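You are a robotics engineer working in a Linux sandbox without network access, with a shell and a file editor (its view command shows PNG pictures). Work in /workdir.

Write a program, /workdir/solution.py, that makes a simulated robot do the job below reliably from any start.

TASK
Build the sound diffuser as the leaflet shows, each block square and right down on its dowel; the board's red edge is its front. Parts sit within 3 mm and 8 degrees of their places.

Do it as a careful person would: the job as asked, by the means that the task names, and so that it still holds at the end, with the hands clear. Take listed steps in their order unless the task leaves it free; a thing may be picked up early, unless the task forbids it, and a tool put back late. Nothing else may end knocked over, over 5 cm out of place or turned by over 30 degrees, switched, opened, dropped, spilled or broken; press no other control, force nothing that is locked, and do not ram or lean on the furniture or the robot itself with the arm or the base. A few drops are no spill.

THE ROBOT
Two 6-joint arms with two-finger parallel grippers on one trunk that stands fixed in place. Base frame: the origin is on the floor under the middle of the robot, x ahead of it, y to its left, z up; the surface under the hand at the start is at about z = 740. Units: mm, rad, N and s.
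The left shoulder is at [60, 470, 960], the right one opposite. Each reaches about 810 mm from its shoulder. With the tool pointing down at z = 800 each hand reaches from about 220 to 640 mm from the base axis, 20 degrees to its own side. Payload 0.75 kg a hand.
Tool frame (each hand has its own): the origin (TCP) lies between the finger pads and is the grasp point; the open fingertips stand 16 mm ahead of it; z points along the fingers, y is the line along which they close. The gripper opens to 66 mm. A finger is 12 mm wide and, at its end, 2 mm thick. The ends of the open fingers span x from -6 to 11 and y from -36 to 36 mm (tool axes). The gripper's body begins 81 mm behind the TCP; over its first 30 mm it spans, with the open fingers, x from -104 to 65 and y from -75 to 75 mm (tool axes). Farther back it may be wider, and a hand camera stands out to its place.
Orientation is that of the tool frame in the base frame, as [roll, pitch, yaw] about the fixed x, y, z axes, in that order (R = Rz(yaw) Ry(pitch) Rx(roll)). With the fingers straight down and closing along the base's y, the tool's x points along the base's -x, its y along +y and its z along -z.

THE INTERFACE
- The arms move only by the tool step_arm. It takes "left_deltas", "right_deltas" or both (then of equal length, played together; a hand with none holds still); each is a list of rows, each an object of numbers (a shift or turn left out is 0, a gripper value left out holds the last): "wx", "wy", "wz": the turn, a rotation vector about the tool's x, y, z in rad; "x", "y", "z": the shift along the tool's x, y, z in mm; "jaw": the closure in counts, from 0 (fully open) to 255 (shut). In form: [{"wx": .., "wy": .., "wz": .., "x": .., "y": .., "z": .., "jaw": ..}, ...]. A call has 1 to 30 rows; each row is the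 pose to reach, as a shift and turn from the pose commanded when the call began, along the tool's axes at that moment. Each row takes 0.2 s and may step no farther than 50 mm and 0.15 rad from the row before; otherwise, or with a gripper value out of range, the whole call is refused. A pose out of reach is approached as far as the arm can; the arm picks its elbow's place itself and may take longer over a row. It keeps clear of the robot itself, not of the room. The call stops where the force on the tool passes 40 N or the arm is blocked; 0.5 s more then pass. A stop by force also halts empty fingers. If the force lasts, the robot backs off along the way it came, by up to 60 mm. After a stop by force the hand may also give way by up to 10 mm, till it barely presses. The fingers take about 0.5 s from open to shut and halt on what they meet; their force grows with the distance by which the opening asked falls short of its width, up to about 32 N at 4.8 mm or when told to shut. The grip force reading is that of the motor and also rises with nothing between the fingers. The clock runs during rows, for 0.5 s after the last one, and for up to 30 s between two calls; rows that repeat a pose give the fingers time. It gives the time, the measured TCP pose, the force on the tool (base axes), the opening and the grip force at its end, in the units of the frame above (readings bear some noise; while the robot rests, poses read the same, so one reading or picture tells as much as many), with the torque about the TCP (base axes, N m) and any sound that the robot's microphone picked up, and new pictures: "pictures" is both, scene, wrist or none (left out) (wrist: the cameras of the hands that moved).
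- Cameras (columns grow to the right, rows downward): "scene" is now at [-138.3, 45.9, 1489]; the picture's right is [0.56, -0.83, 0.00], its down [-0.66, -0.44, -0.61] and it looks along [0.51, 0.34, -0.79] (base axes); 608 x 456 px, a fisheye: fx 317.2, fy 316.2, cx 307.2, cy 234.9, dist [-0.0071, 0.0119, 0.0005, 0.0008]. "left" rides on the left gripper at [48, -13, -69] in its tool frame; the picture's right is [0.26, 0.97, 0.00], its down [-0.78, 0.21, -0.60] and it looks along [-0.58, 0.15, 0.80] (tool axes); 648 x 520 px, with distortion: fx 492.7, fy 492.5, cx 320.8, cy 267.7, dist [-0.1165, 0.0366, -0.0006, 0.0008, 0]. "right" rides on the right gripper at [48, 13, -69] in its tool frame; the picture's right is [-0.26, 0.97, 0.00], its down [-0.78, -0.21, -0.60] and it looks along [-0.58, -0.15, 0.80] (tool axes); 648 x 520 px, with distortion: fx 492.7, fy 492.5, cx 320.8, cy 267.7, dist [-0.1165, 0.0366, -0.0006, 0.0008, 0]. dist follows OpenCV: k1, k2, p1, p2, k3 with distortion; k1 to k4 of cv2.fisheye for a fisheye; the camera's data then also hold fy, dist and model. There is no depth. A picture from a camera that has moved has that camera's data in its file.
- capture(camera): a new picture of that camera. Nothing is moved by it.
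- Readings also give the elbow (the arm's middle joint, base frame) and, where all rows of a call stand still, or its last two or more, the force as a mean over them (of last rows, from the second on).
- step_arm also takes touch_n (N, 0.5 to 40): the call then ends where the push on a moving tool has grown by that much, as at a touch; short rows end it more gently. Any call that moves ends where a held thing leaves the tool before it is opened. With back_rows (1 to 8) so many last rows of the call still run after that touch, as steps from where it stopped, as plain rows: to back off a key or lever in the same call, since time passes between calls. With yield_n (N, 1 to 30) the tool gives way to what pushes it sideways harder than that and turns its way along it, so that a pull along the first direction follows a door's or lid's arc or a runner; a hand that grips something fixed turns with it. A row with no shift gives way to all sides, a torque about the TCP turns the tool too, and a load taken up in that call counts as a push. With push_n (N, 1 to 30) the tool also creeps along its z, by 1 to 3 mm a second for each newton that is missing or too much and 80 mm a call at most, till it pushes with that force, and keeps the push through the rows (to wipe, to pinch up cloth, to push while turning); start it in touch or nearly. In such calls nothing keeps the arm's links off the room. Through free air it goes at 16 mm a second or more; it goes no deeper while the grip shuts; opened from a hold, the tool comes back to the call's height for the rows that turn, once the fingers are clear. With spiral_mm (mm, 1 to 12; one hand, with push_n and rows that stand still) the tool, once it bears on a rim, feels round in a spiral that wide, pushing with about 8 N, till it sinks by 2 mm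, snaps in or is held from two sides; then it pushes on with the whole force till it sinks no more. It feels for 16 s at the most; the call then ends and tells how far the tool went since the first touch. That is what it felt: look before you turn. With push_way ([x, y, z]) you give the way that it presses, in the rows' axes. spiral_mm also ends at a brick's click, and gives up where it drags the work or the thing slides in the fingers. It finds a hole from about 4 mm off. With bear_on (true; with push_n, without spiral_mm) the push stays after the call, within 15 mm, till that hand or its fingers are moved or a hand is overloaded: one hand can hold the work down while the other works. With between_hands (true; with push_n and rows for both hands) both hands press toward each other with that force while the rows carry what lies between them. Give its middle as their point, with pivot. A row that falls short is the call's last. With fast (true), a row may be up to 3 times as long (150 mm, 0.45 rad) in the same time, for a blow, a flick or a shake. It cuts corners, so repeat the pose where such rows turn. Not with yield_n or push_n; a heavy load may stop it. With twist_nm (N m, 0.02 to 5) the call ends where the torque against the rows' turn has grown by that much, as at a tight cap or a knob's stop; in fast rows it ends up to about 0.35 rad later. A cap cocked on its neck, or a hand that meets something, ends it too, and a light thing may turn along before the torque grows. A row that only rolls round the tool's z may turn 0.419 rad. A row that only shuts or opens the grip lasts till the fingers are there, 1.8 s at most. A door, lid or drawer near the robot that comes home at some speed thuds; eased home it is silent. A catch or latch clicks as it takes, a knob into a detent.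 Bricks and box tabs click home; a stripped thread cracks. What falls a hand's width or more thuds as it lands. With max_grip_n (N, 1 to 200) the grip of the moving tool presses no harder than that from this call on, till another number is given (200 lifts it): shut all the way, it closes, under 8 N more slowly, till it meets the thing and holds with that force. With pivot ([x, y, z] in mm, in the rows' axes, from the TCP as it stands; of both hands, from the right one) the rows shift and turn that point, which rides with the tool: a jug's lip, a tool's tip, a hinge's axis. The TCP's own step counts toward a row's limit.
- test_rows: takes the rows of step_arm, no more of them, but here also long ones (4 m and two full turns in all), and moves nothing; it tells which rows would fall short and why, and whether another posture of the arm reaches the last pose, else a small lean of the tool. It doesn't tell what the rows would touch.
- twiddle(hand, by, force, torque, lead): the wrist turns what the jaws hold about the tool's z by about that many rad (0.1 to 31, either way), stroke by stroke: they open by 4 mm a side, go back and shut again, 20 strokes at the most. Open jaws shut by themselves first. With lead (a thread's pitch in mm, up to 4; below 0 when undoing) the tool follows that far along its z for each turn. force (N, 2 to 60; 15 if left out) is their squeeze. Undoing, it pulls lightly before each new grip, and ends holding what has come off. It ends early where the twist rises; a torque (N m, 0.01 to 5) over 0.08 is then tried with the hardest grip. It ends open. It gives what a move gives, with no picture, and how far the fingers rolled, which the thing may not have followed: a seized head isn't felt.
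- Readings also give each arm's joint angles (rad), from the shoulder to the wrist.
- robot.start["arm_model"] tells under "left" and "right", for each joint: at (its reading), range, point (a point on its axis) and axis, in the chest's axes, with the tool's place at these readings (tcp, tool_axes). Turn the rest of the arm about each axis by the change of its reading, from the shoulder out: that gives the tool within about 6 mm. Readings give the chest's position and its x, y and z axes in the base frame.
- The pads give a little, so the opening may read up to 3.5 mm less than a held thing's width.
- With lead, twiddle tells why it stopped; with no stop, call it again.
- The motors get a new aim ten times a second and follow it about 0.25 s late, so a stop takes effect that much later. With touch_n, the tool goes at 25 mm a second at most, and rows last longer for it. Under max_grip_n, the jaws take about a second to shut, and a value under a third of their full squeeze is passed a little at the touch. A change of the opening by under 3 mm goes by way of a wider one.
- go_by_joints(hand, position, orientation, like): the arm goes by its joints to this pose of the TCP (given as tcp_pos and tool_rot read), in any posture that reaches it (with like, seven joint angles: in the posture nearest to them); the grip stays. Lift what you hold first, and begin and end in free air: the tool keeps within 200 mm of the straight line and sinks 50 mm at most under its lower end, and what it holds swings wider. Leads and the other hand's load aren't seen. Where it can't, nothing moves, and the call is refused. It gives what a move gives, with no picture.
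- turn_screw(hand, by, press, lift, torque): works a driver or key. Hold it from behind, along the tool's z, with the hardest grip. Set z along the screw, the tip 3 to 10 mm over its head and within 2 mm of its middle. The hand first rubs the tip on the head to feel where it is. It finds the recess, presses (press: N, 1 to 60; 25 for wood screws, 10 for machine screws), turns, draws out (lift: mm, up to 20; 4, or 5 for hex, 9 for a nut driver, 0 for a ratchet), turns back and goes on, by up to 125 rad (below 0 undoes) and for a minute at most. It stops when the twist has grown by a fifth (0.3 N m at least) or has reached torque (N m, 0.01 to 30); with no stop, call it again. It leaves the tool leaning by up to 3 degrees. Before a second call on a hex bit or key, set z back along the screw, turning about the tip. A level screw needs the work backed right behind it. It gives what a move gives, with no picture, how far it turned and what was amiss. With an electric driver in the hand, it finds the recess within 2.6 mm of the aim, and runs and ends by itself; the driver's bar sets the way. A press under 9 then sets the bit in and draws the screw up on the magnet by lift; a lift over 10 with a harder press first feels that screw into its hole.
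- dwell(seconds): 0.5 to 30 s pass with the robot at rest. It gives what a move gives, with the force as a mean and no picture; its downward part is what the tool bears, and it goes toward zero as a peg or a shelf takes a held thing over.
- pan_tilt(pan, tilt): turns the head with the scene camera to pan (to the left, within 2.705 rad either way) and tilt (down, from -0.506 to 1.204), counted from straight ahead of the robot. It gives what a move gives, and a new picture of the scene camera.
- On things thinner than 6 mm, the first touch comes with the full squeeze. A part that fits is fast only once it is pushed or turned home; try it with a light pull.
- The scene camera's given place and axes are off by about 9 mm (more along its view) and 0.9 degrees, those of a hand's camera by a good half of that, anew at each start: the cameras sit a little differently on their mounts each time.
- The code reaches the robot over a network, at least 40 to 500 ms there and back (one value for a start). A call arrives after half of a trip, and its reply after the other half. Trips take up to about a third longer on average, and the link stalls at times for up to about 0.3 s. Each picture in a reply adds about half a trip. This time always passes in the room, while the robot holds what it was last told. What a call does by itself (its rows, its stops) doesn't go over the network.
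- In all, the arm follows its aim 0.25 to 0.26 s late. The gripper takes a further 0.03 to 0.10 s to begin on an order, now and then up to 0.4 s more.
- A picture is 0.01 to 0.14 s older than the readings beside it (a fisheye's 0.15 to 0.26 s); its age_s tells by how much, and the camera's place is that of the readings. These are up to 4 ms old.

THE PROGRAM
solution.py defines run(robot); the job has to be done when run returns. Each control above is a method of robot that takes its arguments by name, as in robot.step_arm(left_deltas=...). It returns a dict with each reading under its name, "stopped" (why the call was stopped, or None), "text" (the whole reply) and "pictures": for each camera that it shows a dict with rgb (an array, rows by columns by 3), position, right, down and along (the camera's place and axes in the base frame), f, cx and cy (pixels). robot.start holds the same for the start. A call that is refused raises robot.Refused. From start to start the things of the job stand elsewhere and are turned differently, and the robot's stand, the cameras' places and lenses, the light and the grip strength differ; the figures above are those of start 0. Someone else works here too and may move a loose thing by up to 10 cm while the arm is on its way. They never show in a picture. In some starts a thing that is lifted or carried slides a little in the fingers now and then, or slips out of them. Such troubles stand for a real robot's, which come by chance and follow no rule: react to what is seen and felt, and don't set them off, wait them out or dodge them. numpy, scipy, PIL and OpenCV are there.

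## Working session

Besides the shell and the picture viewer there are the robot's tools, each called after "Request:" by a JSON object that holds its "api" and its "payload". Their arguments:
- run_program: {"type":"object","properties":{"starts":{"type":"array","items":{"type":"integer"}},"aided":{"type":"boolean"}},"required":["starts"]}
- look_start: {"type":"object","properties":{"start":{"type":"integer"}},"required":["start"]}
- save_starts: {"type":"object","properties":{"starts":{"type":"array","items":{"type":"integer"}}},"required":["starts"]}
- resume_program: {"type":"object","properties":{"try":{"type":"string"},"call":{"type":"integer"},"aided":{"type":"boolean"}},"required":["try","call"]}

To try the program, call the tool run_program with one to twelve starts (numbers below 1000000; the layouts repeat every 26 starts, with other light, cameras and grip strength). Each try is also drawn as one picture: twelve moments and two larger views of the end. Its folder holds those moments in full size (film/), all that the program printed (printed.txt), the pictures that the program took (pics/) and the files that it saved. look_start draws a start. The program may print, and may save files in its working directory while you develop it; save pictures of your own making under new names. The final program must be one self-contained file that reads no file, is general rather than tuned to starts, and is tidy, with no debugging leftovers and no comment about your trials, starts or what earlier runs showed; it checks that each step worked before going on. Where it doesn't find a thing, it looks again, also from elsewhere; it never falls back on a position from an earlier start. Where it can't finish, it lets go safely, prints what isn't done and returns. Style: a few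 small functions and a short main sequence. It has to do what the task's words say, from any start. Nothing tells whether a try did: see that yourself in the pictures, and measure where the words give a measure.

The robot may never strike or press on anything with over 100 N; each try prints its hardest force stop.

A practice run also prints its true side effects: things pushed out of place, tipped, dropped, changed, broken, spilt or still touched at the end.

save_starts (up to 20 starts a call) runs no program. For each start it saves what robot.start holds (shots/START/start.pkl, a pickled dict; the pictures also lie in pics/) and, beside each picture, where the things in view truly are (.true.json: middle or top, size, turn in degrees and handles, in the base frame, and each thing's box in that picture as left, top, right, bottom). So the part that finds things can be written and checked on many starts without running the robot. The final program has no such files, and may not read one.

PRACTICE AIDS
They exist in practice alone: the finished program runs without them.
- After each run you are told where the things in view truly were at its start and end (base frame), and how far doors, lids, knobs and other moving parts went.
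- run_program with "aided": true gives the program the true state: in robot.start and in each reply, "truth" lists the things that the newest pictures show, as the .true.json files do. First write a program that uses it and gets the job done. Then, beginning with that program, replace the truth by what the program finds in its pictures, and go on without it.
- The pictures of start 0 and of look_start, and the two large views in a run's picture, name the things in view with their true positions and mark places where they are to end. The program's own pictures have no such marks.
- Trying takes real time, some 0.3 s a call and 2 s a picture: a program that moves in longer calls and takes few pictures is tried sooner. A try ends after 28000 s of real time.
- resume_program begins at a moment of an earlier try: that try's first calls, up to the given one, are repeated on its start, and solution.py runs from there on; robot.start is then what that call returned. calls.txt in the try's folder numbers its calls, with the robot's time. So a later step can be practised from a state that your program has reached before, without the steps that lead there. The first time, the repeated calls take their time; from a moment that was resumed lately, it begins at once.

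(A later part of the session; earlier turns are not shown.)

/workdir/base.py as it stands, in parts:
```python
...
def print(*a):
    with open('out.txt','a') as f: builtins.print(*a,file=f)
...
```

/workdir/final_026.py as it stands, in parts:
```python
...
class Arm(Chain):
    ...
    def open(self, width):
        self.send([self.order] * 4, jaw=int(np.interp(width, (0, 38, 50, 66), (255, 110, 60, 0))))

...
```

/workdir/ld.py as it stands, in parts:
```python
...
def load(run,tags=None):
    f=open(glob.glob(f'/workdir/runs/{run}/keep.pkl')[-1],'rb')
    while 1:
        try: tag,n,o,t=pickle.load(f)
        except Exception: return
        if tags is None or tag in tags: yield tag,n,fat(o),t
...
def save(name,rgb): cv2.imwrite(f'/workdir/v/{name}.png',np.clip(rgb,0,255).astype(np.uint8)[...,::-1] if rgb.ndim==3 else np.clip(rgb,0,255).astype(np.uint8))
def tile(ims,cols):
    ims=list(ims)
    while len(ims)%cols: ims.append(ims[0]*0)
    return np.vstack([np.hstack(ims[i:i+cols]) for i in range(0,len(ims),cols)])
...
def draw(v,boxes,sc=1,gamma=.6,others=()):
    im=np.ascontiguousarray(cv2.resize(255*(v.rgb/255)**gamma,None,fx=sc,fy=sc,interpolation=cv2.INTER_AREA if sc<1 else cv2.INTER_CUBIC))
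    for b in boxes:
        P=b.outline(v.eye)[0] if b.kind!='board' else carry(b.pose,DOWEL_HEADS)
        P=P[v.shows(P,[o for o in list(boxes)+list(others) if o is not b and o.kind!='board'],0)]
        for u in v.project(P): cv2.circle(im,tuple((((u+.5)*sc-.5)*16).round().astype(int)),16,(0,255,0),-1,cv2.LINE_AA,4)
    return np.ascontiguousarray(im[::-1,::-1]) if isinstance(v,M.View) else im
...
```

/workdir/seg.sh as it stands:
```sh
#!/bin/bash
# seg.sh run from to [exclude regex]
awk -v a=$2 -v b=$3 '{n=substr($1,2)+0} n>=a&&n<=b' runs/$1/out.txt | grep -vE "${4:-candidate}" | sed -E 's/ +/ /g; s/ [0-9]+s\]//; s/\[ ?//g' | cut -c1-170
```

Request:
{"api": "run_program", "payload": {"starts": [1045,1056,1048,1050,1053,1058,1064], "aided": true}}

```text
start 1045: the program ran to its end; ended at 2608 s after 1211 calls; force stops 0; side effects: none; picture: runs/028_start1045/film.png
truly, at the start (base frame, mm): dowelled board middle [384.0, 173.0, 755.0], turned -6.0 degrees; short cream block middle [363.0, 317.0, 752.0], turned -116.0 degrees; short cream block middle [300.0, 34.0, 752.0], turned -89.0 degrees; short cream block middle [330.0, -49.0, 752.0], turned -90.0 degrees; short cream block middle [395.0, 397.0, 752.0], turned -96.0 degrees; teal block middle [433.0, 324.0, 777.0], turned -91.0 degrees; teal block middle [387.0, 33.0, 777.0], turned -96.0 degrees; orange block middle [398.0, -29.0, 765.0], turned -82.0 degrees; teal block middle [483.0, 387.0, 777.0], turned -96.0 degrees; teal block middle [614.0, 289.0, 777.0], turned -111.0 degrees; tall brown block middle [569.0, 110.0, 790.0], turned -131.0 degrees; orange block middle [515.0, -26.0, 765.0], turned -85.0 degrees; orange block middle [545.0, 351.0, 765.0], turned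 -86.0 degrees; tall brown block middle [540.0, 260.0, 790.0], turned -66.0 degrees; tall brown block middle [573.0, 37.0, 790.0], turned -112.0 degrees; tall brown block middle [609.0, -130.0, 790.0], turned 142.0 degrees
truly, at the end (base frame, mm): dowelled board middle [384.0, 172.0, 755.0], turned -5.0 degrees; short cream block middle [449.0, 226.0, 770.0], turned -96.0 degrees; short cream block middle [402.0, 151.0, 770.0], turned -95.0 degrees; short cream block middle [358.0, 115.0, 770.0], turned -95.0 degrees; short cream block middle [326.0, 198.0, 770.0], turned -96.0 degrees; teal block middle [409.0, 230.0, 795.0], turned -95.0 degrees; teal block middle [441.0, 147.0, 795.0], turned -95.0 degrees; orange block middle [398.0, 111.0, 783.0], turned -6.0 degrees; teal block middle [322.0, 158.0, 795.0], turned 175.0 degrees; teal block middle [366.0, 194.0, 795.0], turned 85.0 degrees; tall brown block middle [406.0, 190.0, 808.0], turned -96.0 degrees; orange block middle [445.0, 187.0, 783.0], turned 85.0 degrees; orange block middle [369.0, 234.0, 783.0], turned 174.0 degrees; tall brown block middle [438.0, 107.0, 808.0], turned -95.0 degrees; tall brown block middle [362.0, 154.0, 808.0], turned -95.0 degrees; tall brown block middle [330.0, 238.0, 808.0], turned 176.0 degrees
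Taking stock again: the cream block is not where it was.
Taking stock again: the left arm: practice drop.
Taking stock again: the left arm: practice drop.
Taking stock again: the left arm: practice drop.

start 1056: the program ran to its end; ended at 3066 s after 1586 calls; force stops 0; side effects: none; picture: runs/028_start1056/film.png
truly, at the start (base frame, mm): dowelled board middle [478.0, 144.0, 755.0], turned -91.0 degrees; short cream block middle [314.0, 169.0, 752.0], turned -10.0 degrees; short cream block middle [345.0, 87.0, 752.0], turned -88.0 degrees; short cream block middle [316.0, -20.0, 752.0], turned -109.0 degrees; short cream block middle [339.0, 304.0, 752.0], turned -89.0 degrees; teal block middle [429.0, 276.0, 777.0], turned -69.0 degrees; teal block middle [392.0, -5.0, 777.0], turned -79.0 degrees; orange block middle [399.0, -77.0, 765.0], turned -67.0 degrees; teal block middle [489.0, 342.0, 777.0], turned -96.0 degrees; teal block middle [499.0, 275.0, 777.0], turned -82.0 degrees; tall brown block middle [472.0, -29.0, 790.0], turned -99.0 degrees; orange block middle [498.0, -124.0, 765.0], turned -84.0 degrees; orange block middle [604.0, 346.0, 765.0], turned -70.0 degrees; tall brown block middle [571.0, 276.0, 790.0], turned 115.0 degrees; tall brown block middle [594.0, -42.0, 790.0], turned -85.0 degrees; tall brown block middle [594.0, -132.0, 790.0], turned -141.0 degrees
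truly, at the end (base frame, mm): dowelled board middle [476.0, 146.0, 755.0], turned -91.0 degrees; short cream block middle [497.0, 206.0, 770.0], turned 179.0 degrees; short cream block middle [456.0, 126.0, 770.0], turned -92.0 degrees; short cream block middle [536.0, 85.0, 770.0], turned -91.0 degrees; short cream block middle [417.0, 167.0, 770.0], turned -91.0 degrees; teal block middle [456.0, 86.0, 795.0], turned -91.0 degrees; teal block middle [536.0, 125.0, 795.0], turned -1.0 degrees; orange block middle [496.0, 86.0, 783.0], turned 0.0 degrees; teal block middle [457.0, 207.0, 795.0], turned 179.0 degrees; teal block middle [497.0, 166.0, 795.0], turned 179.0 degrees; tall brown block middle [537.0, 205.0, 808.0], turned -1.0 degrees; orange block middle [537.0, 165.0, 783.0], turned -1.0 degrees; orange block middle [416.0, 127.0, 783.0], turned 179.0 degrees; tall brown block middle [496.0, 126.0, 808.0], turned -1.0 degrees; tall brown block middle [457.0, 167.0, 808.0], turned -1.0 degrees; tall brown block middle [415.0, 87.0, 808.0], turned -90.0 degrees
Taking stock again: the left arm: stopped in row 9 (left hand): the held thing left the tool; the commanded pose is now the measured one.
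Taking stock again: something is in the way of the orange block.
Taking stock again: the right arm: practice drop.
Taking stock again: the left arm: practice drop.
Taking stock again: the brown block slipped out.
Taking stock again: the left arm: stopped in row 1 (right hand): the held thing left the tool; the commanded pose is now the measured one.

start 1048: the program ran to its end; ended at 3239 s after 1530 calls; force stops 0; side effects: none; picture: runs/028_start1048/film.png
truly, at the start (base frame, mm): dowelled board middle [530.0, 130.0, 755.0], turned -90.0 degrees; short cream block middle [387.0, 257.0, 752.0], turned 90.0 degrees; short cream block middle [373.0, -28.0, 752.0], turned -101.0 degrees; short cream block middle [394.0, -93.0, 752.0], turned -80.0 degrees; short cream block middle [363.0, 336.0, 752.0], turned -126.0 degrees; teal block middle [347.0, 167.0, 777.0], turned -74.0 degrees; teal block middle [366.0, 49.0, 777.0], turned -97.0 degrees; orange block middle [443.0, -15.0, 765.0], turned -77.0 degrees; teal block middle [472.0, 290.0, 777.0], turned -96.0 degrees; teal block middle [572.0, 274.0, 777.0], turned -106.0 degrees; tall brown block middle [540.0, -10.0, 790.0], turned 145.0 degrees; orange block middle [458.0, -113.0, 765.0], turned -67.0 degrees; orange block middle [653.0, 345.0, 765.0], turned -79.0 degrees; tall brown block middle [666.0, 212.0, 790.0], turned 92.0 degrees; tall brown block middle [613.0, -24.0, 790.0], turned -82.0 degrees; tall brown block middle [638.0, -128.0, 790.0], turned -106.0 degrees
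truly, at the end (base frame, mm): dowelled board middle [529.0, 130.0, 755.0], turned -89.0 degrees; short cream block middle [509.0, 110.0, 770.0], turned 91.0 degrees; short cream block middle [590.0, 71.0, 770.0], turned -179.0 degrees; short cream block middle [469.0, 149.0, 770.0], turned 0.0 degrees; short cream block middle [548.0, 190.0, 770.0], turned -90.0 degrees; teal block middle [347.0, 167.0, 777.0], turned -74.0 degrees; teal block middle [368.0, 52.0, 777.0], turned -99.0 degrees; orange block middle [550.0, 70.0, 783.0], turned 1.0 degrees; teal block middle [472.0, 290.0, 777.0], turned -96.0 degrees; teal block middle [572.0, 274.0, 777.0], turned -106.0 degrees; tall brown block middle [540.0, -10.0, 790.0], turned 145.0 degrees; orange block middle [554.0, -132.0, 765.0], turned -67.0 degrees; orange block middle [589.0, 151.0, 783.0], turned -90.0 degrees; tall brown block middle [666.0, 212.0, 790.0], turned 92.0 degrees; tall brown block middle [613.0, -24.0, 790.0], turned -82.0 degrees; tall brown block middle [638.0, -128.0, 790.0], turned -106.0 degrees
Taking stock again: the cream block hangs by its edge.
Taking stock again: the left arm: stopped in row 3 (left hand): the held thing left the tool; the commanded pose is now the measured one.
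Taking stock again: the fingers met something.
Taking stock again: the fingers met something.
Taking stock again: the fingers met something.
Taking stock again: the fingers met something.
Taking stock again: the fingers met something.
Taking stock again: the fingers met something.
Taking stock again: the fingers met something.
Taking stock again: the fingers met something.
Taking stock again: the fingers met something.
Taking stock again: the fingers met something.
Not done. Blocks still to be set: brown, teal, teal, brown, teal, brown, teal, orange, brown

start 1050: the program ran to its end; ended at 3753 s after 1958 calls; force stops 0; side effects: df block9 was dropped, not set down; df block5 was dropped, not set down; df block11 was dropped, not set down; picture: runs/028_start1050/film.png
truly, at the start (base frame, mm): dowelled board middle [526.0, 124.0, 755.0], turned -87.0 degrees; short cream block middle [386.0, 266.0, 752.0], turned -93.0 degrees; short cream block middle [373.0, 19.0, 752.0], turned 50.0 degrees; short cream block middle [401.0, -91.0, 752.0], turned 54.0 degrees; short cream block middle [473.0, 335.0, 752.0], turned -73.0 degrees; teal block middle [443.0, 275.0, 777.0], turned -93.0 degrees; teal block middle [454.0, -19.0, 777.0], turned -111.0 degrees; orange block middle [470.0, -116.0, 765.0], turned -102.0 degrees; teal block middle [541.0, 337.0, 777.0], turned -84.0 degrees; teal block middle [543.0, 262.0, 777.0], turned 20.0 degrees; tall brown block middle [527.0, -24.0, 790.0], turned -124.0 degrees; orange block middle [551.0, -119.0, 765.0], turned -65.0 degrees; orange block middle [623.0, 347.0, 765.0], turned -79.0 degrees; tall brown block middle [632.0, 280.0, 790.0], turned -124.0 degrees; tall brown block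 middle [627.0, -7.0, 790.0], turned -86.0 degrees; tall brown block middle [617.0, -85.0, 790.0], turned -85.0 degrees
truly, at the end (base frame, mm): dowelled board middle [523.0, 126.0, 755.0], turned -85.0 degrees; short cream block middle [538.0, 187.0, 770.0], turned -85.0 degrees; short cream block middle [505.0, 104.0, 770.0], turned 95.0 degrees; short cream block middle [589.0, 71.0, 770.0], turned 5.0 degrees; short cream block middle [462.0, 140.0, 770.0], turned -85.0 degrees; teal block middle [509.0, 64.0, 795.0], turned -85.0 degrees; teal block middle [585.0, 111.0, 795.0], turned -85.0 degrees; orange block middle [581.0, 151.0, 783.0], turned -85.0 degrees; teal block middle [498.0, 184.0, 795.0], turned -85.0 degrees; teal block middle [542.0, 147.0, 795.0], turned -82.0 degrees; tall brown block middle [578.0, 191.0, 808.0], turned -85.0 degrees; orange block middle [465.0, 100.0, 783.0], turned 5.0 degrees; orange block middle [549.0, 68.0, 783.0], turned -85.0 degrees; tall brown block middle [545.0, 108.0, 808.0], turned -175.0 degrees; tall brown block middle [502.0, 144.0, 808.0], turned -175.0 degrees; tall brown block middle [469.0, 61.0, 808.0], turned 95.0 degrees
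Taking stock again: the left arm: practice drop.
Taking stock again: the left arm: practice drop.
Taking stock again: the left arm: practice drop.
Taking stock again: the left arm: stopped in row 8 (left hand): the held thing left the tool; the commanded pose is now the measured one.
Taking stock again: the right arm: stopped in row 8 (right hand): the held thing left the tool; the commanded pose is now the measured one.
Taking stock again: the right arm: practice drop.
Taking stock again: the fingers met something.
Taking stock again: the right arm: stopped in row 7 (right hand): the arm was blocked; the commanded pose is now the measured one.

start 1053: the program ran to its end; ended at 2446 s after 1233 calls; force stops 0; side effects: none; picture: runs/028_start1053/film.png
truly, at the start (base frame, mm): dowelled board middle [530.0, 130.0, 755.0], turned -90.0 degrees; short cream block middle [354.0, 292.0, 752.0], turned -108.0 degrees; short cream block middle [402.0, 17.0, 752.0], turned -99.0 degrees; short cream block middle [383.0, -78.0, 752.0], turned -73.0 degrees; short cream block middle [447.0, 346.0, 752.0], turned -97.0 degrees; teal block middle [448.0, 282.0, 777.0], turned -81.0 degrees; teal block middle [375.0, 174.0, 777.0], turned 171.0 degrees; orange block middle [480.0, -79.0, 765.0], turned -82.0 degrees; teal block middle [592.0, 354.0, 777.0], turned -70.0 degrees; teal block middle [529.0, 296.0, 777.0], turned -76.0 degrees; tall brown block middle [478.0, -10.0, 790.0], turned 88.0 degrees; orange block middle [542.0, -97.0, 765.0], turned -67.0 degrees; orange block middle [691.0, 367.0, 765.0], turned -81.0 degrees; tall brown block middle [633.0, 277.0, 790.0], turned 70.0 degrees; tall brown block middle [661.0, 58.0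, 790.0], turned -84.0 degrees; tall brown block middle [649.0, -106.0, 790.0], turned -116.0 degrees
truly, at the end (base frame, mm): dowelled board middle [525.0, 132.0, 755.0], turned -89.0 degrees; short cream block middle [544.0, 192.0, 770.0], turned -90.0 degrees; short cream block middle [506.0, 111.0, 770.0], turned -89.0 degrees; short cream block middle [587.0, 73.0, 770.0], turned 1.0 degrees; short cream block middle [465.0, 150.0, 770.0], turned 1.0 degrees; teal block middle [507.0, 71.0, 795.0], turned -89.0 degrees; teal block middle [586.0, 113.0, 795.0], turned -179.0 degrees; orange block middle [585.0, 153.0, 783.0], turned -89.0 degrees; teal block middle [504.0, 191.0, 795.0], turned 1.0 degrees; teal block middle [545.0, 152.0, 795.0], turned -89.0 degrees; tall brown block middle [546.0, 112.0, 808.0], turned 91.0 degrees; orange block middle [547.0, 72.0, 783.0], turned 1.0 degrees; orange block middle [466.0, 110.0, 783.0], turned -89.0 degrees; tall brown block middle [584.0, 193.0, 808.0], turned 90.0 degrees; tall brown block middle [467.0, 70.0, 808.0], turned 91.0 degrees; tall brown block middle [505.0, 151.0, 808.0], turned 1.0 degrees
Taking stock again: the orange block is not where it was.
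Taking stock again: the left arm: practice drop.
Taking stock again: the brown block slipped out.
Taking stock again: the left arm: stopped in row 1 (left hand): the held thing left the tool; the commanded pose is now the measured one.
Taking stock again: the left arm: practice drop.

start 1058: the program ran to its end; ended at 4635 s after 2160 calls; force stops 0; side effects: df block5 on the floor; picture: runs/028_start1058/film.png
truly, at the start (base frame, mm): dowelled board middle [520.0, 126.0, 755.0], turned -97.0 degrees; short cream block middle [373.0, 288.0, 752.0], turned -114.0 degrees; short cream block middle [371.0, -15.0, 752.0], turned -126.0 degrees; short cream block middle [350.0, -81.0, 752.0], turned 165.0 degrees; short cream block middle [441.0, 262.0, 752.0], turned -98.0 degrees; teal block middle [349.0, 176.0, 777.0], turned -91.0 degrees; teal block middle [381.0, 94.0, 777.0], turned -95.0 degrees; orange block middle [483.0, -130.0, 765.0], turned -95.0 degrees; teal block middle [585.0, 364.0, 777.0], turned -86.0 degrees; teal block middle [516.0, 272.0, 777.0], turned -114.0 degrees; tall brown block middle [518.0, -29.0, 790.0], turned -92.0 degrees; orange block middle [446.0, -20.0, 765.0], turned -96.0 degrees; orange block middle [669.0, 359.0, 765.0], turned 168.0 degrees; tall brown block middle [636.0, 281.0, 790.0], turned -130.0 degrees; tall brown block middle [656.0, 82.0, 790.0], turned -95.0 degrees; tall brown block middle [615.0, -61.0, 790.0], turned -86.0 degrees
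truly, at the end (base frame, mm): dowelled board middle [511.0, 131.0, 755.0], turned -97.0 degrees; short cream block middle [538.0, 189.0, 770.0], turned 173.0 degrees; short cream block middle [489.0, 114.0, 770.0], turned -97.0 degrees; short cream block middle [563.0, 65.0, 770.0], turned -97.0 degrees; short cream block middle [454.0, 158.0, 770.0], turned -97.0 degrees; teal block middle [533.0, 149.0, 795.0], turned -97.0 degrees; teal block middle [484.0, 74.0, 795.0], turned -97.0 degrees; orange block middle [573.0, 144.0, 783.0], turned -97.0 degrees; teal block middle [568.0, 104.0, 795.0], turned 173.0 degrees; tall brown block middle [407.0, 305.0, 790.0], turned 34.0 degrees; orange block middle [524.0, 70.0, 783.0], turned -96.0 degrees; orange block middle [449.0, 119.0, 783.0], turned 173.0 degrees; tall brown block middle [503.0, -42.0, 790.0], turned 131.0 degrees; tall brown block middle [656.0, 82.0, 790.0], turned -95.0 degrees; tall brown block middle [618.0, -65.0, 790.0], turned -82.0 degrees; valve shield middle [360.0, -253.0, 773.0], turned 90.0 degrees
Taking stock again: the left arm: practice drop.
Taking stock again: the left arm: practice drop.
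Taking stock again: the left arm: practice drop.
Taking stock again: the left arm: practice drop.
Taking stock again: no block for the next dowel can be reached.
Taking stock again: no block for the next dowel can be reached.
Taking stock again: no block for the next dowel can be reached.
Taking stock again: no block for the next dowel can be reached.
Taking stock again: no block for the next dowel can be reached.
Taking stock again: no block for the next dowel can be reached.
Taking stock again: no block for the next dowel can be reached.
Taking stock again: no block for the next dowel can be reached.
Taking stock again: no block for the next dowel can be reached.
Not done. Blocks still to be set: brown, brown, teal, brown, brown

start 1064: the program ran to its end; ended at 4319 s after 2232 calls; force stops 0; side effects: df block14 on the floor; picture: runs/028_start1064/film.png
truly, at the start (base frame, mm): dowelled board middle [562.0, 138.0, 755.0], turned -92.0 degrees; short cream block middle [342.0, 226.0, 752.0], turned 64.0 degrees; short cream block middle [409.0, 81.0, 752.0], turned -93.0 degrees; short cream block middle [344.0, -32.0, 752.0], turned -96.0 degrees; short cream block middle [370.0, 333.0, 752.0], turned -133.0 degrees; teal block middle [425.0, 189.0, 777.0], turned -94.0 degrees; teal block middle [347.0, 71.0, 777.0], turned -74.0 degrees; orange block middle [486.0, 2.0, 765.0], turned -2.0 degrees; teal block middle [558.0, 343.0, 777.0], turned -90.0 degrees; teal block middle [450.0, 283.0, 777.0], turned -76.0 degrees; tall brown block middle [563.0, 0.0, 790.0], turned -96.0 degrees; orange block middle [460.0, -123.0, 765.0], turned -92.0 degrees; orange block middle [620.0, 336.0, 765.0], turned -84.0 degrees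; tall brown block middle [625.0, 281.0, 790.0], turned -90.0 degrees; tall brown block middle [621.0, -6.0, 790.0], turned -84.0 degrees; tall brown block middle [612.0, -119.0, 790.0], turned -91.0 degrees
truly, at the end (base frame, mm): dowelled board middle [556.0, 139.0, 755.0], turned -90.0 degrees; short cream block middle [536.0, 120.0, 770.0], turned 89.0 degrees; short cream block middle [496.0, 160.0, 770.0], turned -1.0 degrees; short cream block middle [616.0, 79.0, 770.0], turned -90.0 degrees; short cream block middle [577.0, 199.0, 770.0], turned -91.0 degrees; teal block middle [536.0, 80.0, 795.0], turned -91.0 degrees; teal block middle [576.0, 159.0, 795.0], turned -1.0 degrees; orange block middle [576.0, 79.0, 783.0], turned 90.0 degrees; teal block middle [616.0, 119.0, 795.0], turned -180.0 degrees; teal block middle [536.0, 200.0, 795.0], turned -90.0 degrees; tall brown block middle [576.0, 119.0, 808.0], turned 0.0 degrees; orange block middle [616.0, 159.0, 783.0], turned -91.0 degrees; orange block middle [496.0, 120.0, 783.0], turned 0.0 degrees; tall brown block middle [617.0, 199.0, 808.0], turned -1.0 degrees; tall brown block middle [496.0, 80.0, 808.0], turned -90.0 degrees; tall brown block middle [306.0, -246.0, 19.0], turned 46.0 degrees
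Taking stock again: the left arm: practice drop.
Taking stock again: the right arm: practice drop.
Taking stock again: the left arm: stopped in row 8 (left hand): the held thing left the tool; the commanded pose is now the measured one.
Taking stock again: the right arm: practice drop.
Taking stock again: no block for the next dowel can be reached.
Taking stock again: no block for the next dowel can be reached.
Taking stock again: no block for the next dowel can be reached.
Taking stock again: no block for the next dowel can be reached.
Taking stock again: no block for the next dowel can be reached.
Taking stock again: no block for the next dowel can be reached.
Taking stock again: no block for the next dowel can be reached.
Taking stock again: no block for the next dowel can be reached.
Taking stock again: no block for the next dowel can be reached.
Taking stock again: no block for the next dowel can be reached.
Not done. Blocks still to be set: brown
```

```bash
cd /workdir; cp final_026.py solution.py; n=$(grep -m1 "fingers met" runs/028_start1048/out.txt | sed 's/\[//' | cut -d' ' -f1); ./seg.sh 028_start1048 $((n-22)) $((n+360)) "candidate|hole|seated|board|STOCK"; python3 - <<E
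import pickle,numpy as np
np.set_printoptions(suppress=True,linewidth=220,precision=3)
L=pickle.load(open('/workdir/runs/028_start1048/rec.pkl','rb'))
for i in range($n-6,$n+1):
    k,kw,r=L[i]
    if k=='step_arm':
        a=list(kw)[0][:-7]; print(i+1,a,len(kw[a+'_deltas']),r[a+'_tcp_pos'],np.delete(r[a+'_joint angles'],2),r[a+'_width'],r[a+'_ft_force'],[(t['centre'],t['yaw']) for t in r.get('truth',[]) if 'orange' in t['name'] and t['centre'][1]<-60])
E
wc -l drop2.txt; grep "FAIL\|NOMOVE" drop2.txt
```

```text
466 lower 0 -1.61 1.35 0.31] 0.9 -0.2 7.5]
468 load 1.0 37.1 -0.06 -0.05 -0.07] 2
474 MOVE orange right (array(550., -134., 765.]), 6, 5.4, 46.0), (array(404., -42., 765.]), 6, 1.7, 60.0)] False
482 pre 1.0 -0.71 -0.09 0. ]
486 hover 1.0 0.34 -0.31 -0.05 0.17] 55
487 settle -0.65 -0.25 0.29] -0.26 -0.13 -0.11]
488 down 4.32 2.73 16.48]
488 TROUBLE the fingers met something
588 MOVE orange right (array(550., -134., 765.]), 6, 5.4, 46.0), (array(404., -42., 765.]), 6, 1.7, 60.0)] False
596 pre 1.0 -0.61 -0.18 0. ]
600 hover 1.0 0.61 -0.08 -0.22 0.16] 55
601 settle -0.46 -0.61 0.28] 0.04 0.06 -0.02]
602 down 5.66 2.65 15.83]
602 TROUBLE the fingers met something
703 MOVE orange right (array(550., -134., 765.]), 6, 5.4, 46.0), (array(404., -42., 765.]), 6, 1.7, 60.0)] False
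711 pre 1.0 -0.84 0.07 0. ]
715 hover 1.0 0.73 -0.2 -0.21 0.13] 54
716 settle 0.02 -0.36 2.95] 0.17 -0.08 0.05]
717 down 6.04 2.52 15.69]
717 TROUBLE the fingers met something
817 MOVE orange right (array(550., -134., 765.]), 6, 5.4, 46.0), (array(404., -42., 765.]), 6, 1.7, 60.0)] False
825 pre 1.0 -0.54 0.01 0. ]
829 hover 1.0 0.59 -0.52 -0.18 0.13] 54
830 settle 0.4 0.08 1.93] -0.14 -0.08 0.13]
831 down 5.24 2.71 15.88]
831 TROUBLE the fingers met something
483 right 4 [543.7, -124.0, 948.1] [ 0.782  0.845  0.702 -0.501  1.475 -2.025] 46.1 [-7.5, -7.0, -1.5] [([554.0, -132.0, 765.0], -67.0)]
484 right 27 [554.6, -128.5, 826.3] [ 0.611  0.96   0.81  -0.021  1.236  0.223] 46.1 [1.7, 0.1, 2.2] [([554.0, -132.0, 765.0], -67.0)]
487 right 7 [554.7, -128.7, 816.5] [ 0.613  0.972  0.819 -0.03   1.218  0.227] 46.1 [-6.4, -3.7, 1.0] [([554.0, -132.0, 765.0], -67.0)]
488 right 4 [559.3, -125.9, 805.9] [ 0.613  0.988  0.826 -0.033  1.168  0.22 ] 46.1 [-0.7, -2.1, 11.8] [([554.0, -132.0, 765.0], -67.0)]
489 left 3 [220.6, 282.8, 1000.4] [ 0.843 -0.365  2.142  0.024  1.344  1.037] 66.0 [0.8, -1.2, 0.2] [([554.0, -132.0, 765.0], -67.0)]
144 drop2.txt
```

```bash
cd /workdir && ./seg.sh 028_start1050 150 9999 "candidate|hole|seated|lower|settle|board 0|board 1|load 0|load 1|pre |hover|down|sway|REPLY|practice" | sed 's/array//g' | grep -B1 -A3 "DROP\|TROUBLE" | cut -c1-140
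```

```text
555 MOVE teal left ((380., 18., 778.]), 18, 2.2, 60.0), ((511., 66., 796.]), 18, 3.2, 60.0)] True
572 DROP 461.7, 30.8, 942.7]
675 tumbled teal 398.64 92.79 770. ] 0.93, 0.93, 0.93, 0.93, 0.93, 0.93, 0.93, 0.31]
678 STOCK 7 8 ('teal', (403., 92., 769.]), (-0.92, 0.33, -0.23]))]
678 MOVE teal left ((403., 92., 769.]), 49, 7.2, 60.0), ((428., 294., 778.]), 54, 5.0, 60.0)] False
--
790 MOVE teal left ((538., 342., 778.]), 30, 4.3, 60.0), ((501., 187., 796.]), 30, 5.8, 60.0)] True
808 DROP 541.8, 282.0, 942.3]
908 tumbled cream 536.64 188.79 782. ] 1.0, 0.79, 0.84, 0.79, 1.0, 0.83, 1.0, 0.84]
911 STOCK 6 9 ('teal', (490., 285., 759.]), (-0.52, -0.86, -0. ])), ('cream', (541., 190., 771.]), (-0. , 0.01, 1. ]))]
911 MOVE cream left ((541., 190., 771.]), 7, 5.2, 52.0), ((416., -30., 752.]), 6, 2.5, 60.0)] False
932 DROP 489.8, 50.9, 898.5]
1032 tumbled teal 482.64 272.79 794. ] 0.23, 0.14, 0.32, 0.21, 0.15, 0.3, 0.18, 0.21]
1032 tumbled cream 488.64 62.79 848. ] 0.67, 0.58, 1.0, 0.99, 0.31, 0.64, 1.0, 0.99]
1035 STOCK 6 8 ('teal', (490., 286., 759.]), (-0.52, -0.86, -0. ])), ('cream', (491., 62., 846.]), (0.01, 0. , 1. ]))]
--
1112 MOVE teal left ((490., 286., 759.]), 42, 6.7, 60.0), ((509., 68., 796.]), 48, 11.0, 60.0)] True
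1126 TROUBLE the left arm: stopped in row 8 (left hand): the held thing left the tool; the commanded pose is now the measured one
1227 tumbled teal 506.64 68.79 806. ] 0.97, 0.97, 0.97, 0.97, 0.97, 0.97, 0.97, 0.97]
1227 STOCK 5 10 ]
1227 MOVE teal left ((483., 278., 778.]), 6, 3.1, 60.0), ((496., 188., 796.]), 6, 2.4, 60.0)] True
--
1352 MOVE brown right ((619., -80., 790.]), 30, 3.8, 60.0), ((416., -66., 790.]), 30, 2.8, 60.0)] False
1374 TROUBLE the right arm: stopped in row 8 (right hand): the held thing left the tool; the commanded pose is now the measured one
1479 STOCK 2 13 ('brown', (533., -81., 759.]), (-0.65, -0.76, -0. ]))]
1479 MOVE brown right ((627., -2., 790.]), 54, 7.9, 60.0), ((452., -42., 790.]), 54, 5.5, 60.0)] False
1499 DROP 549.4, -50.8, 972.1]
1606 STOCK 2 13 ('brown', (659., -161., 759.]), (0.78, 0.63, 0. ])), ('brown', (526., -77., 759.]), (-0.67, -0.74, -0. ]))]
1606 MOVE brown right ((526., -77., 759.]), 6, 1.7, 60.0), ((488., -66., 759.]), 6, 1.9, 60.0)] False
1635 MOVE brown right ((488., -66., 759.]), 48, 5.4, 60.0), ((416., -66., 790.]), 42, 3.7, 60.0)] False
--
1716 MOVE brown right ((659., -161., 759.]), 33, 17.4, 52.0), ((416., -66., 759.]), 24, 3.3, 60.0)] False
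1730 TROUBLE the fingers met something
1733 TROUBLE the right arm: stopped in row 7 (right hand): the arm was blocked; the commanded pose is now the measured one
1838 STOCK 1 14 ('brown', (659., -161., 759.]), (0.78, 0.63, -0. ]))]
1838 MOVE brown right ((659., -161., 759.]), 33, 17.4, 52.0), ((416., -66., 759.]), 24, 3.3, 60.0)] False
1868 MOVE brown left ((416., -66., 759.]), 36, 3.5, 60.0), ((428., 294., 790.]), 54, 4.5, 60.0)] False
```

```bash
cd /workdir && cat > /tmp/q.py <<'E'
from ld import *
K=[]
for k in load('028_start1048',('pre','hover','state')):
    if k[1]>490: break
    if k[1]>=474: K.append(k)
arms,board,B,seats,seated,ground=K[0][2]; print(ground.min(0),ground.max(0))
print([(t['name'],t['centre'],t['size'],t['yaw']) for t in K[-2][3] if 'block' not in t['name'] and t['centre'][1]>-330])
ims=[]
for k in K[-2:]:
    v,b=k[2][:2]; ims.append(draw(v,[b]))
save('h1048',tile(ims,2))
E
OMP_NUM_THREADS=1 python3 - < /tmp/q.py;  ./seg.sh 028_start1048 150 474 "candidate|hole|seated|lower|settle|board 0|board 1|load 0|load 1|pre |hover|down|sway|REPLY|practice" | sed 's/array//g' | tail -6
```

```text
[ 319.64 -153.61] [683.49 365.76]
[('dowelled board', [529.0, 130.0, 755.0], [180.0, 180.0, 30.0], -89.0)]
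259 TROUBLE the left arm: stopped in row 3 (left hand): the held thing left the tool; the commanded pose is now the measured one
360 STOCK 12 3 ]
360 MOVE cream left ((390., -87., 753.]), 18, 5.5, 60.0), ((467., 148., 771.]), 18, 6.0, 52.0)] True
398 MOVE orange left ((439., -16., 765.]), 18, 2.3, 60.0), ((548., 68., 783.]), 18, 4.8, 52.0)] True
432 MOVE orange left ((650., 343., 765.]), 12, 2.4, 60.0), ((587., 148., 783.]), 12, 2.5, 60.0)] True
474 MOVE orange right ((550., -134., 765.]), 6, 5.4, 46.0), ((404., -42., 765.]), 6, 1.7, 60.0)] False
```

View /workdir/v/h1048.png

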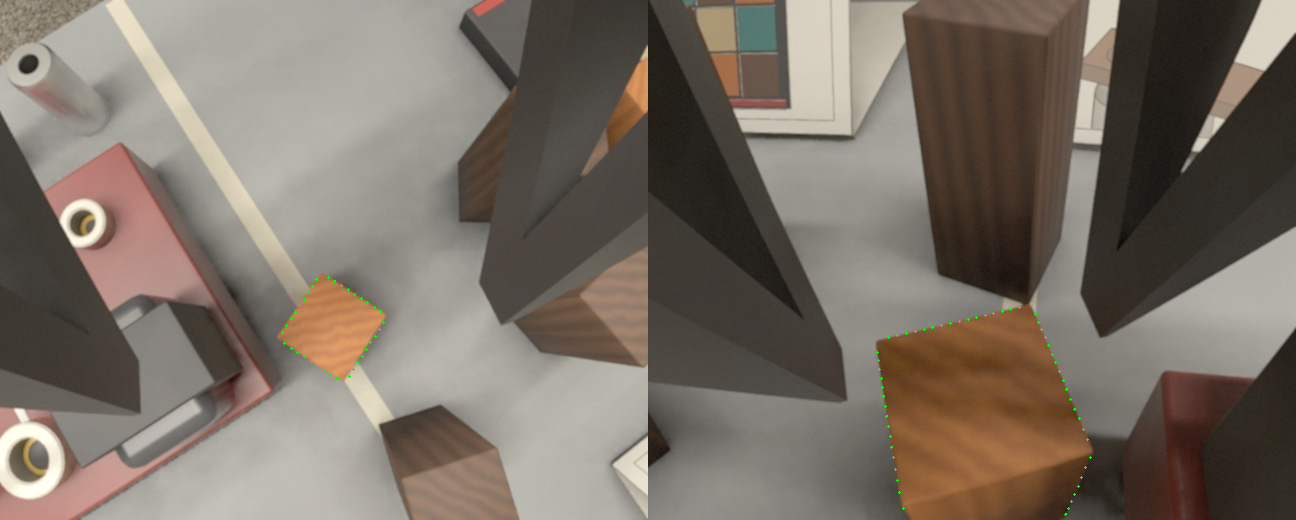

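```bash
cd /workdir && ls && cat mk.sh && wc -l src/*; ps aux | grep python | head
```

```text
__pycache__
an1.py
base.py
cal1.pkl
cal1.py
cal2.py
cal3.py
cal4.py
cal5.py
calls.py
cams.pkl
chk.py
col.pkl
cover.py
dev.py
drop1.txt
drop2.txt
drops.txt
droptest.py
dry.py
dry1.txt
ed.py
final_026.py
kin.py
lamp115.pkl
lamps.pkl
lamps.py
lamps2.pkl
lamps3.pkl
lay.py
ld.py
main.py
main_dev.py
mem.txt
mem2.txt
mk.sh
mont.py
pics
reach.py
rep.py
rp.sh
runs
seg.sh
shots
sim1.txt
sim2.txt
sim3.txt
simplan.py
solution.py
src
src_017
src_018
src_021
src_023
src_024
src_025
src_026
st1005.pkl
st1056.pkl
st119.pkl
start0
states.pkl
t1.py
t2.py
t3.py
t4.py
v
z_survey.py
z_survey2.py
#!/bin/bash
# dev build: main_dev.py keeps note()/keep() lines; main.py has them stripped
cd /workdir
cat src/*.py > main_dev.py
grep -vE '^\s*(note|keep)\(' main_dev.py > main.py
if [ "$1" = final ]; then cp main.py solution.py; else cp dev.py solution.py; fi
  179 src/a_geo.py
  264 src/b_arm.py
  287 src/c_view.py
  174 src/d_find.py
  247 src/e_plan.py
  324 src/f_job.py
   60 src/z_main.py
 1535 total
agent    11659  0.0  0.0   4320  2660 ?        S    04:20   0:00 grep python
```

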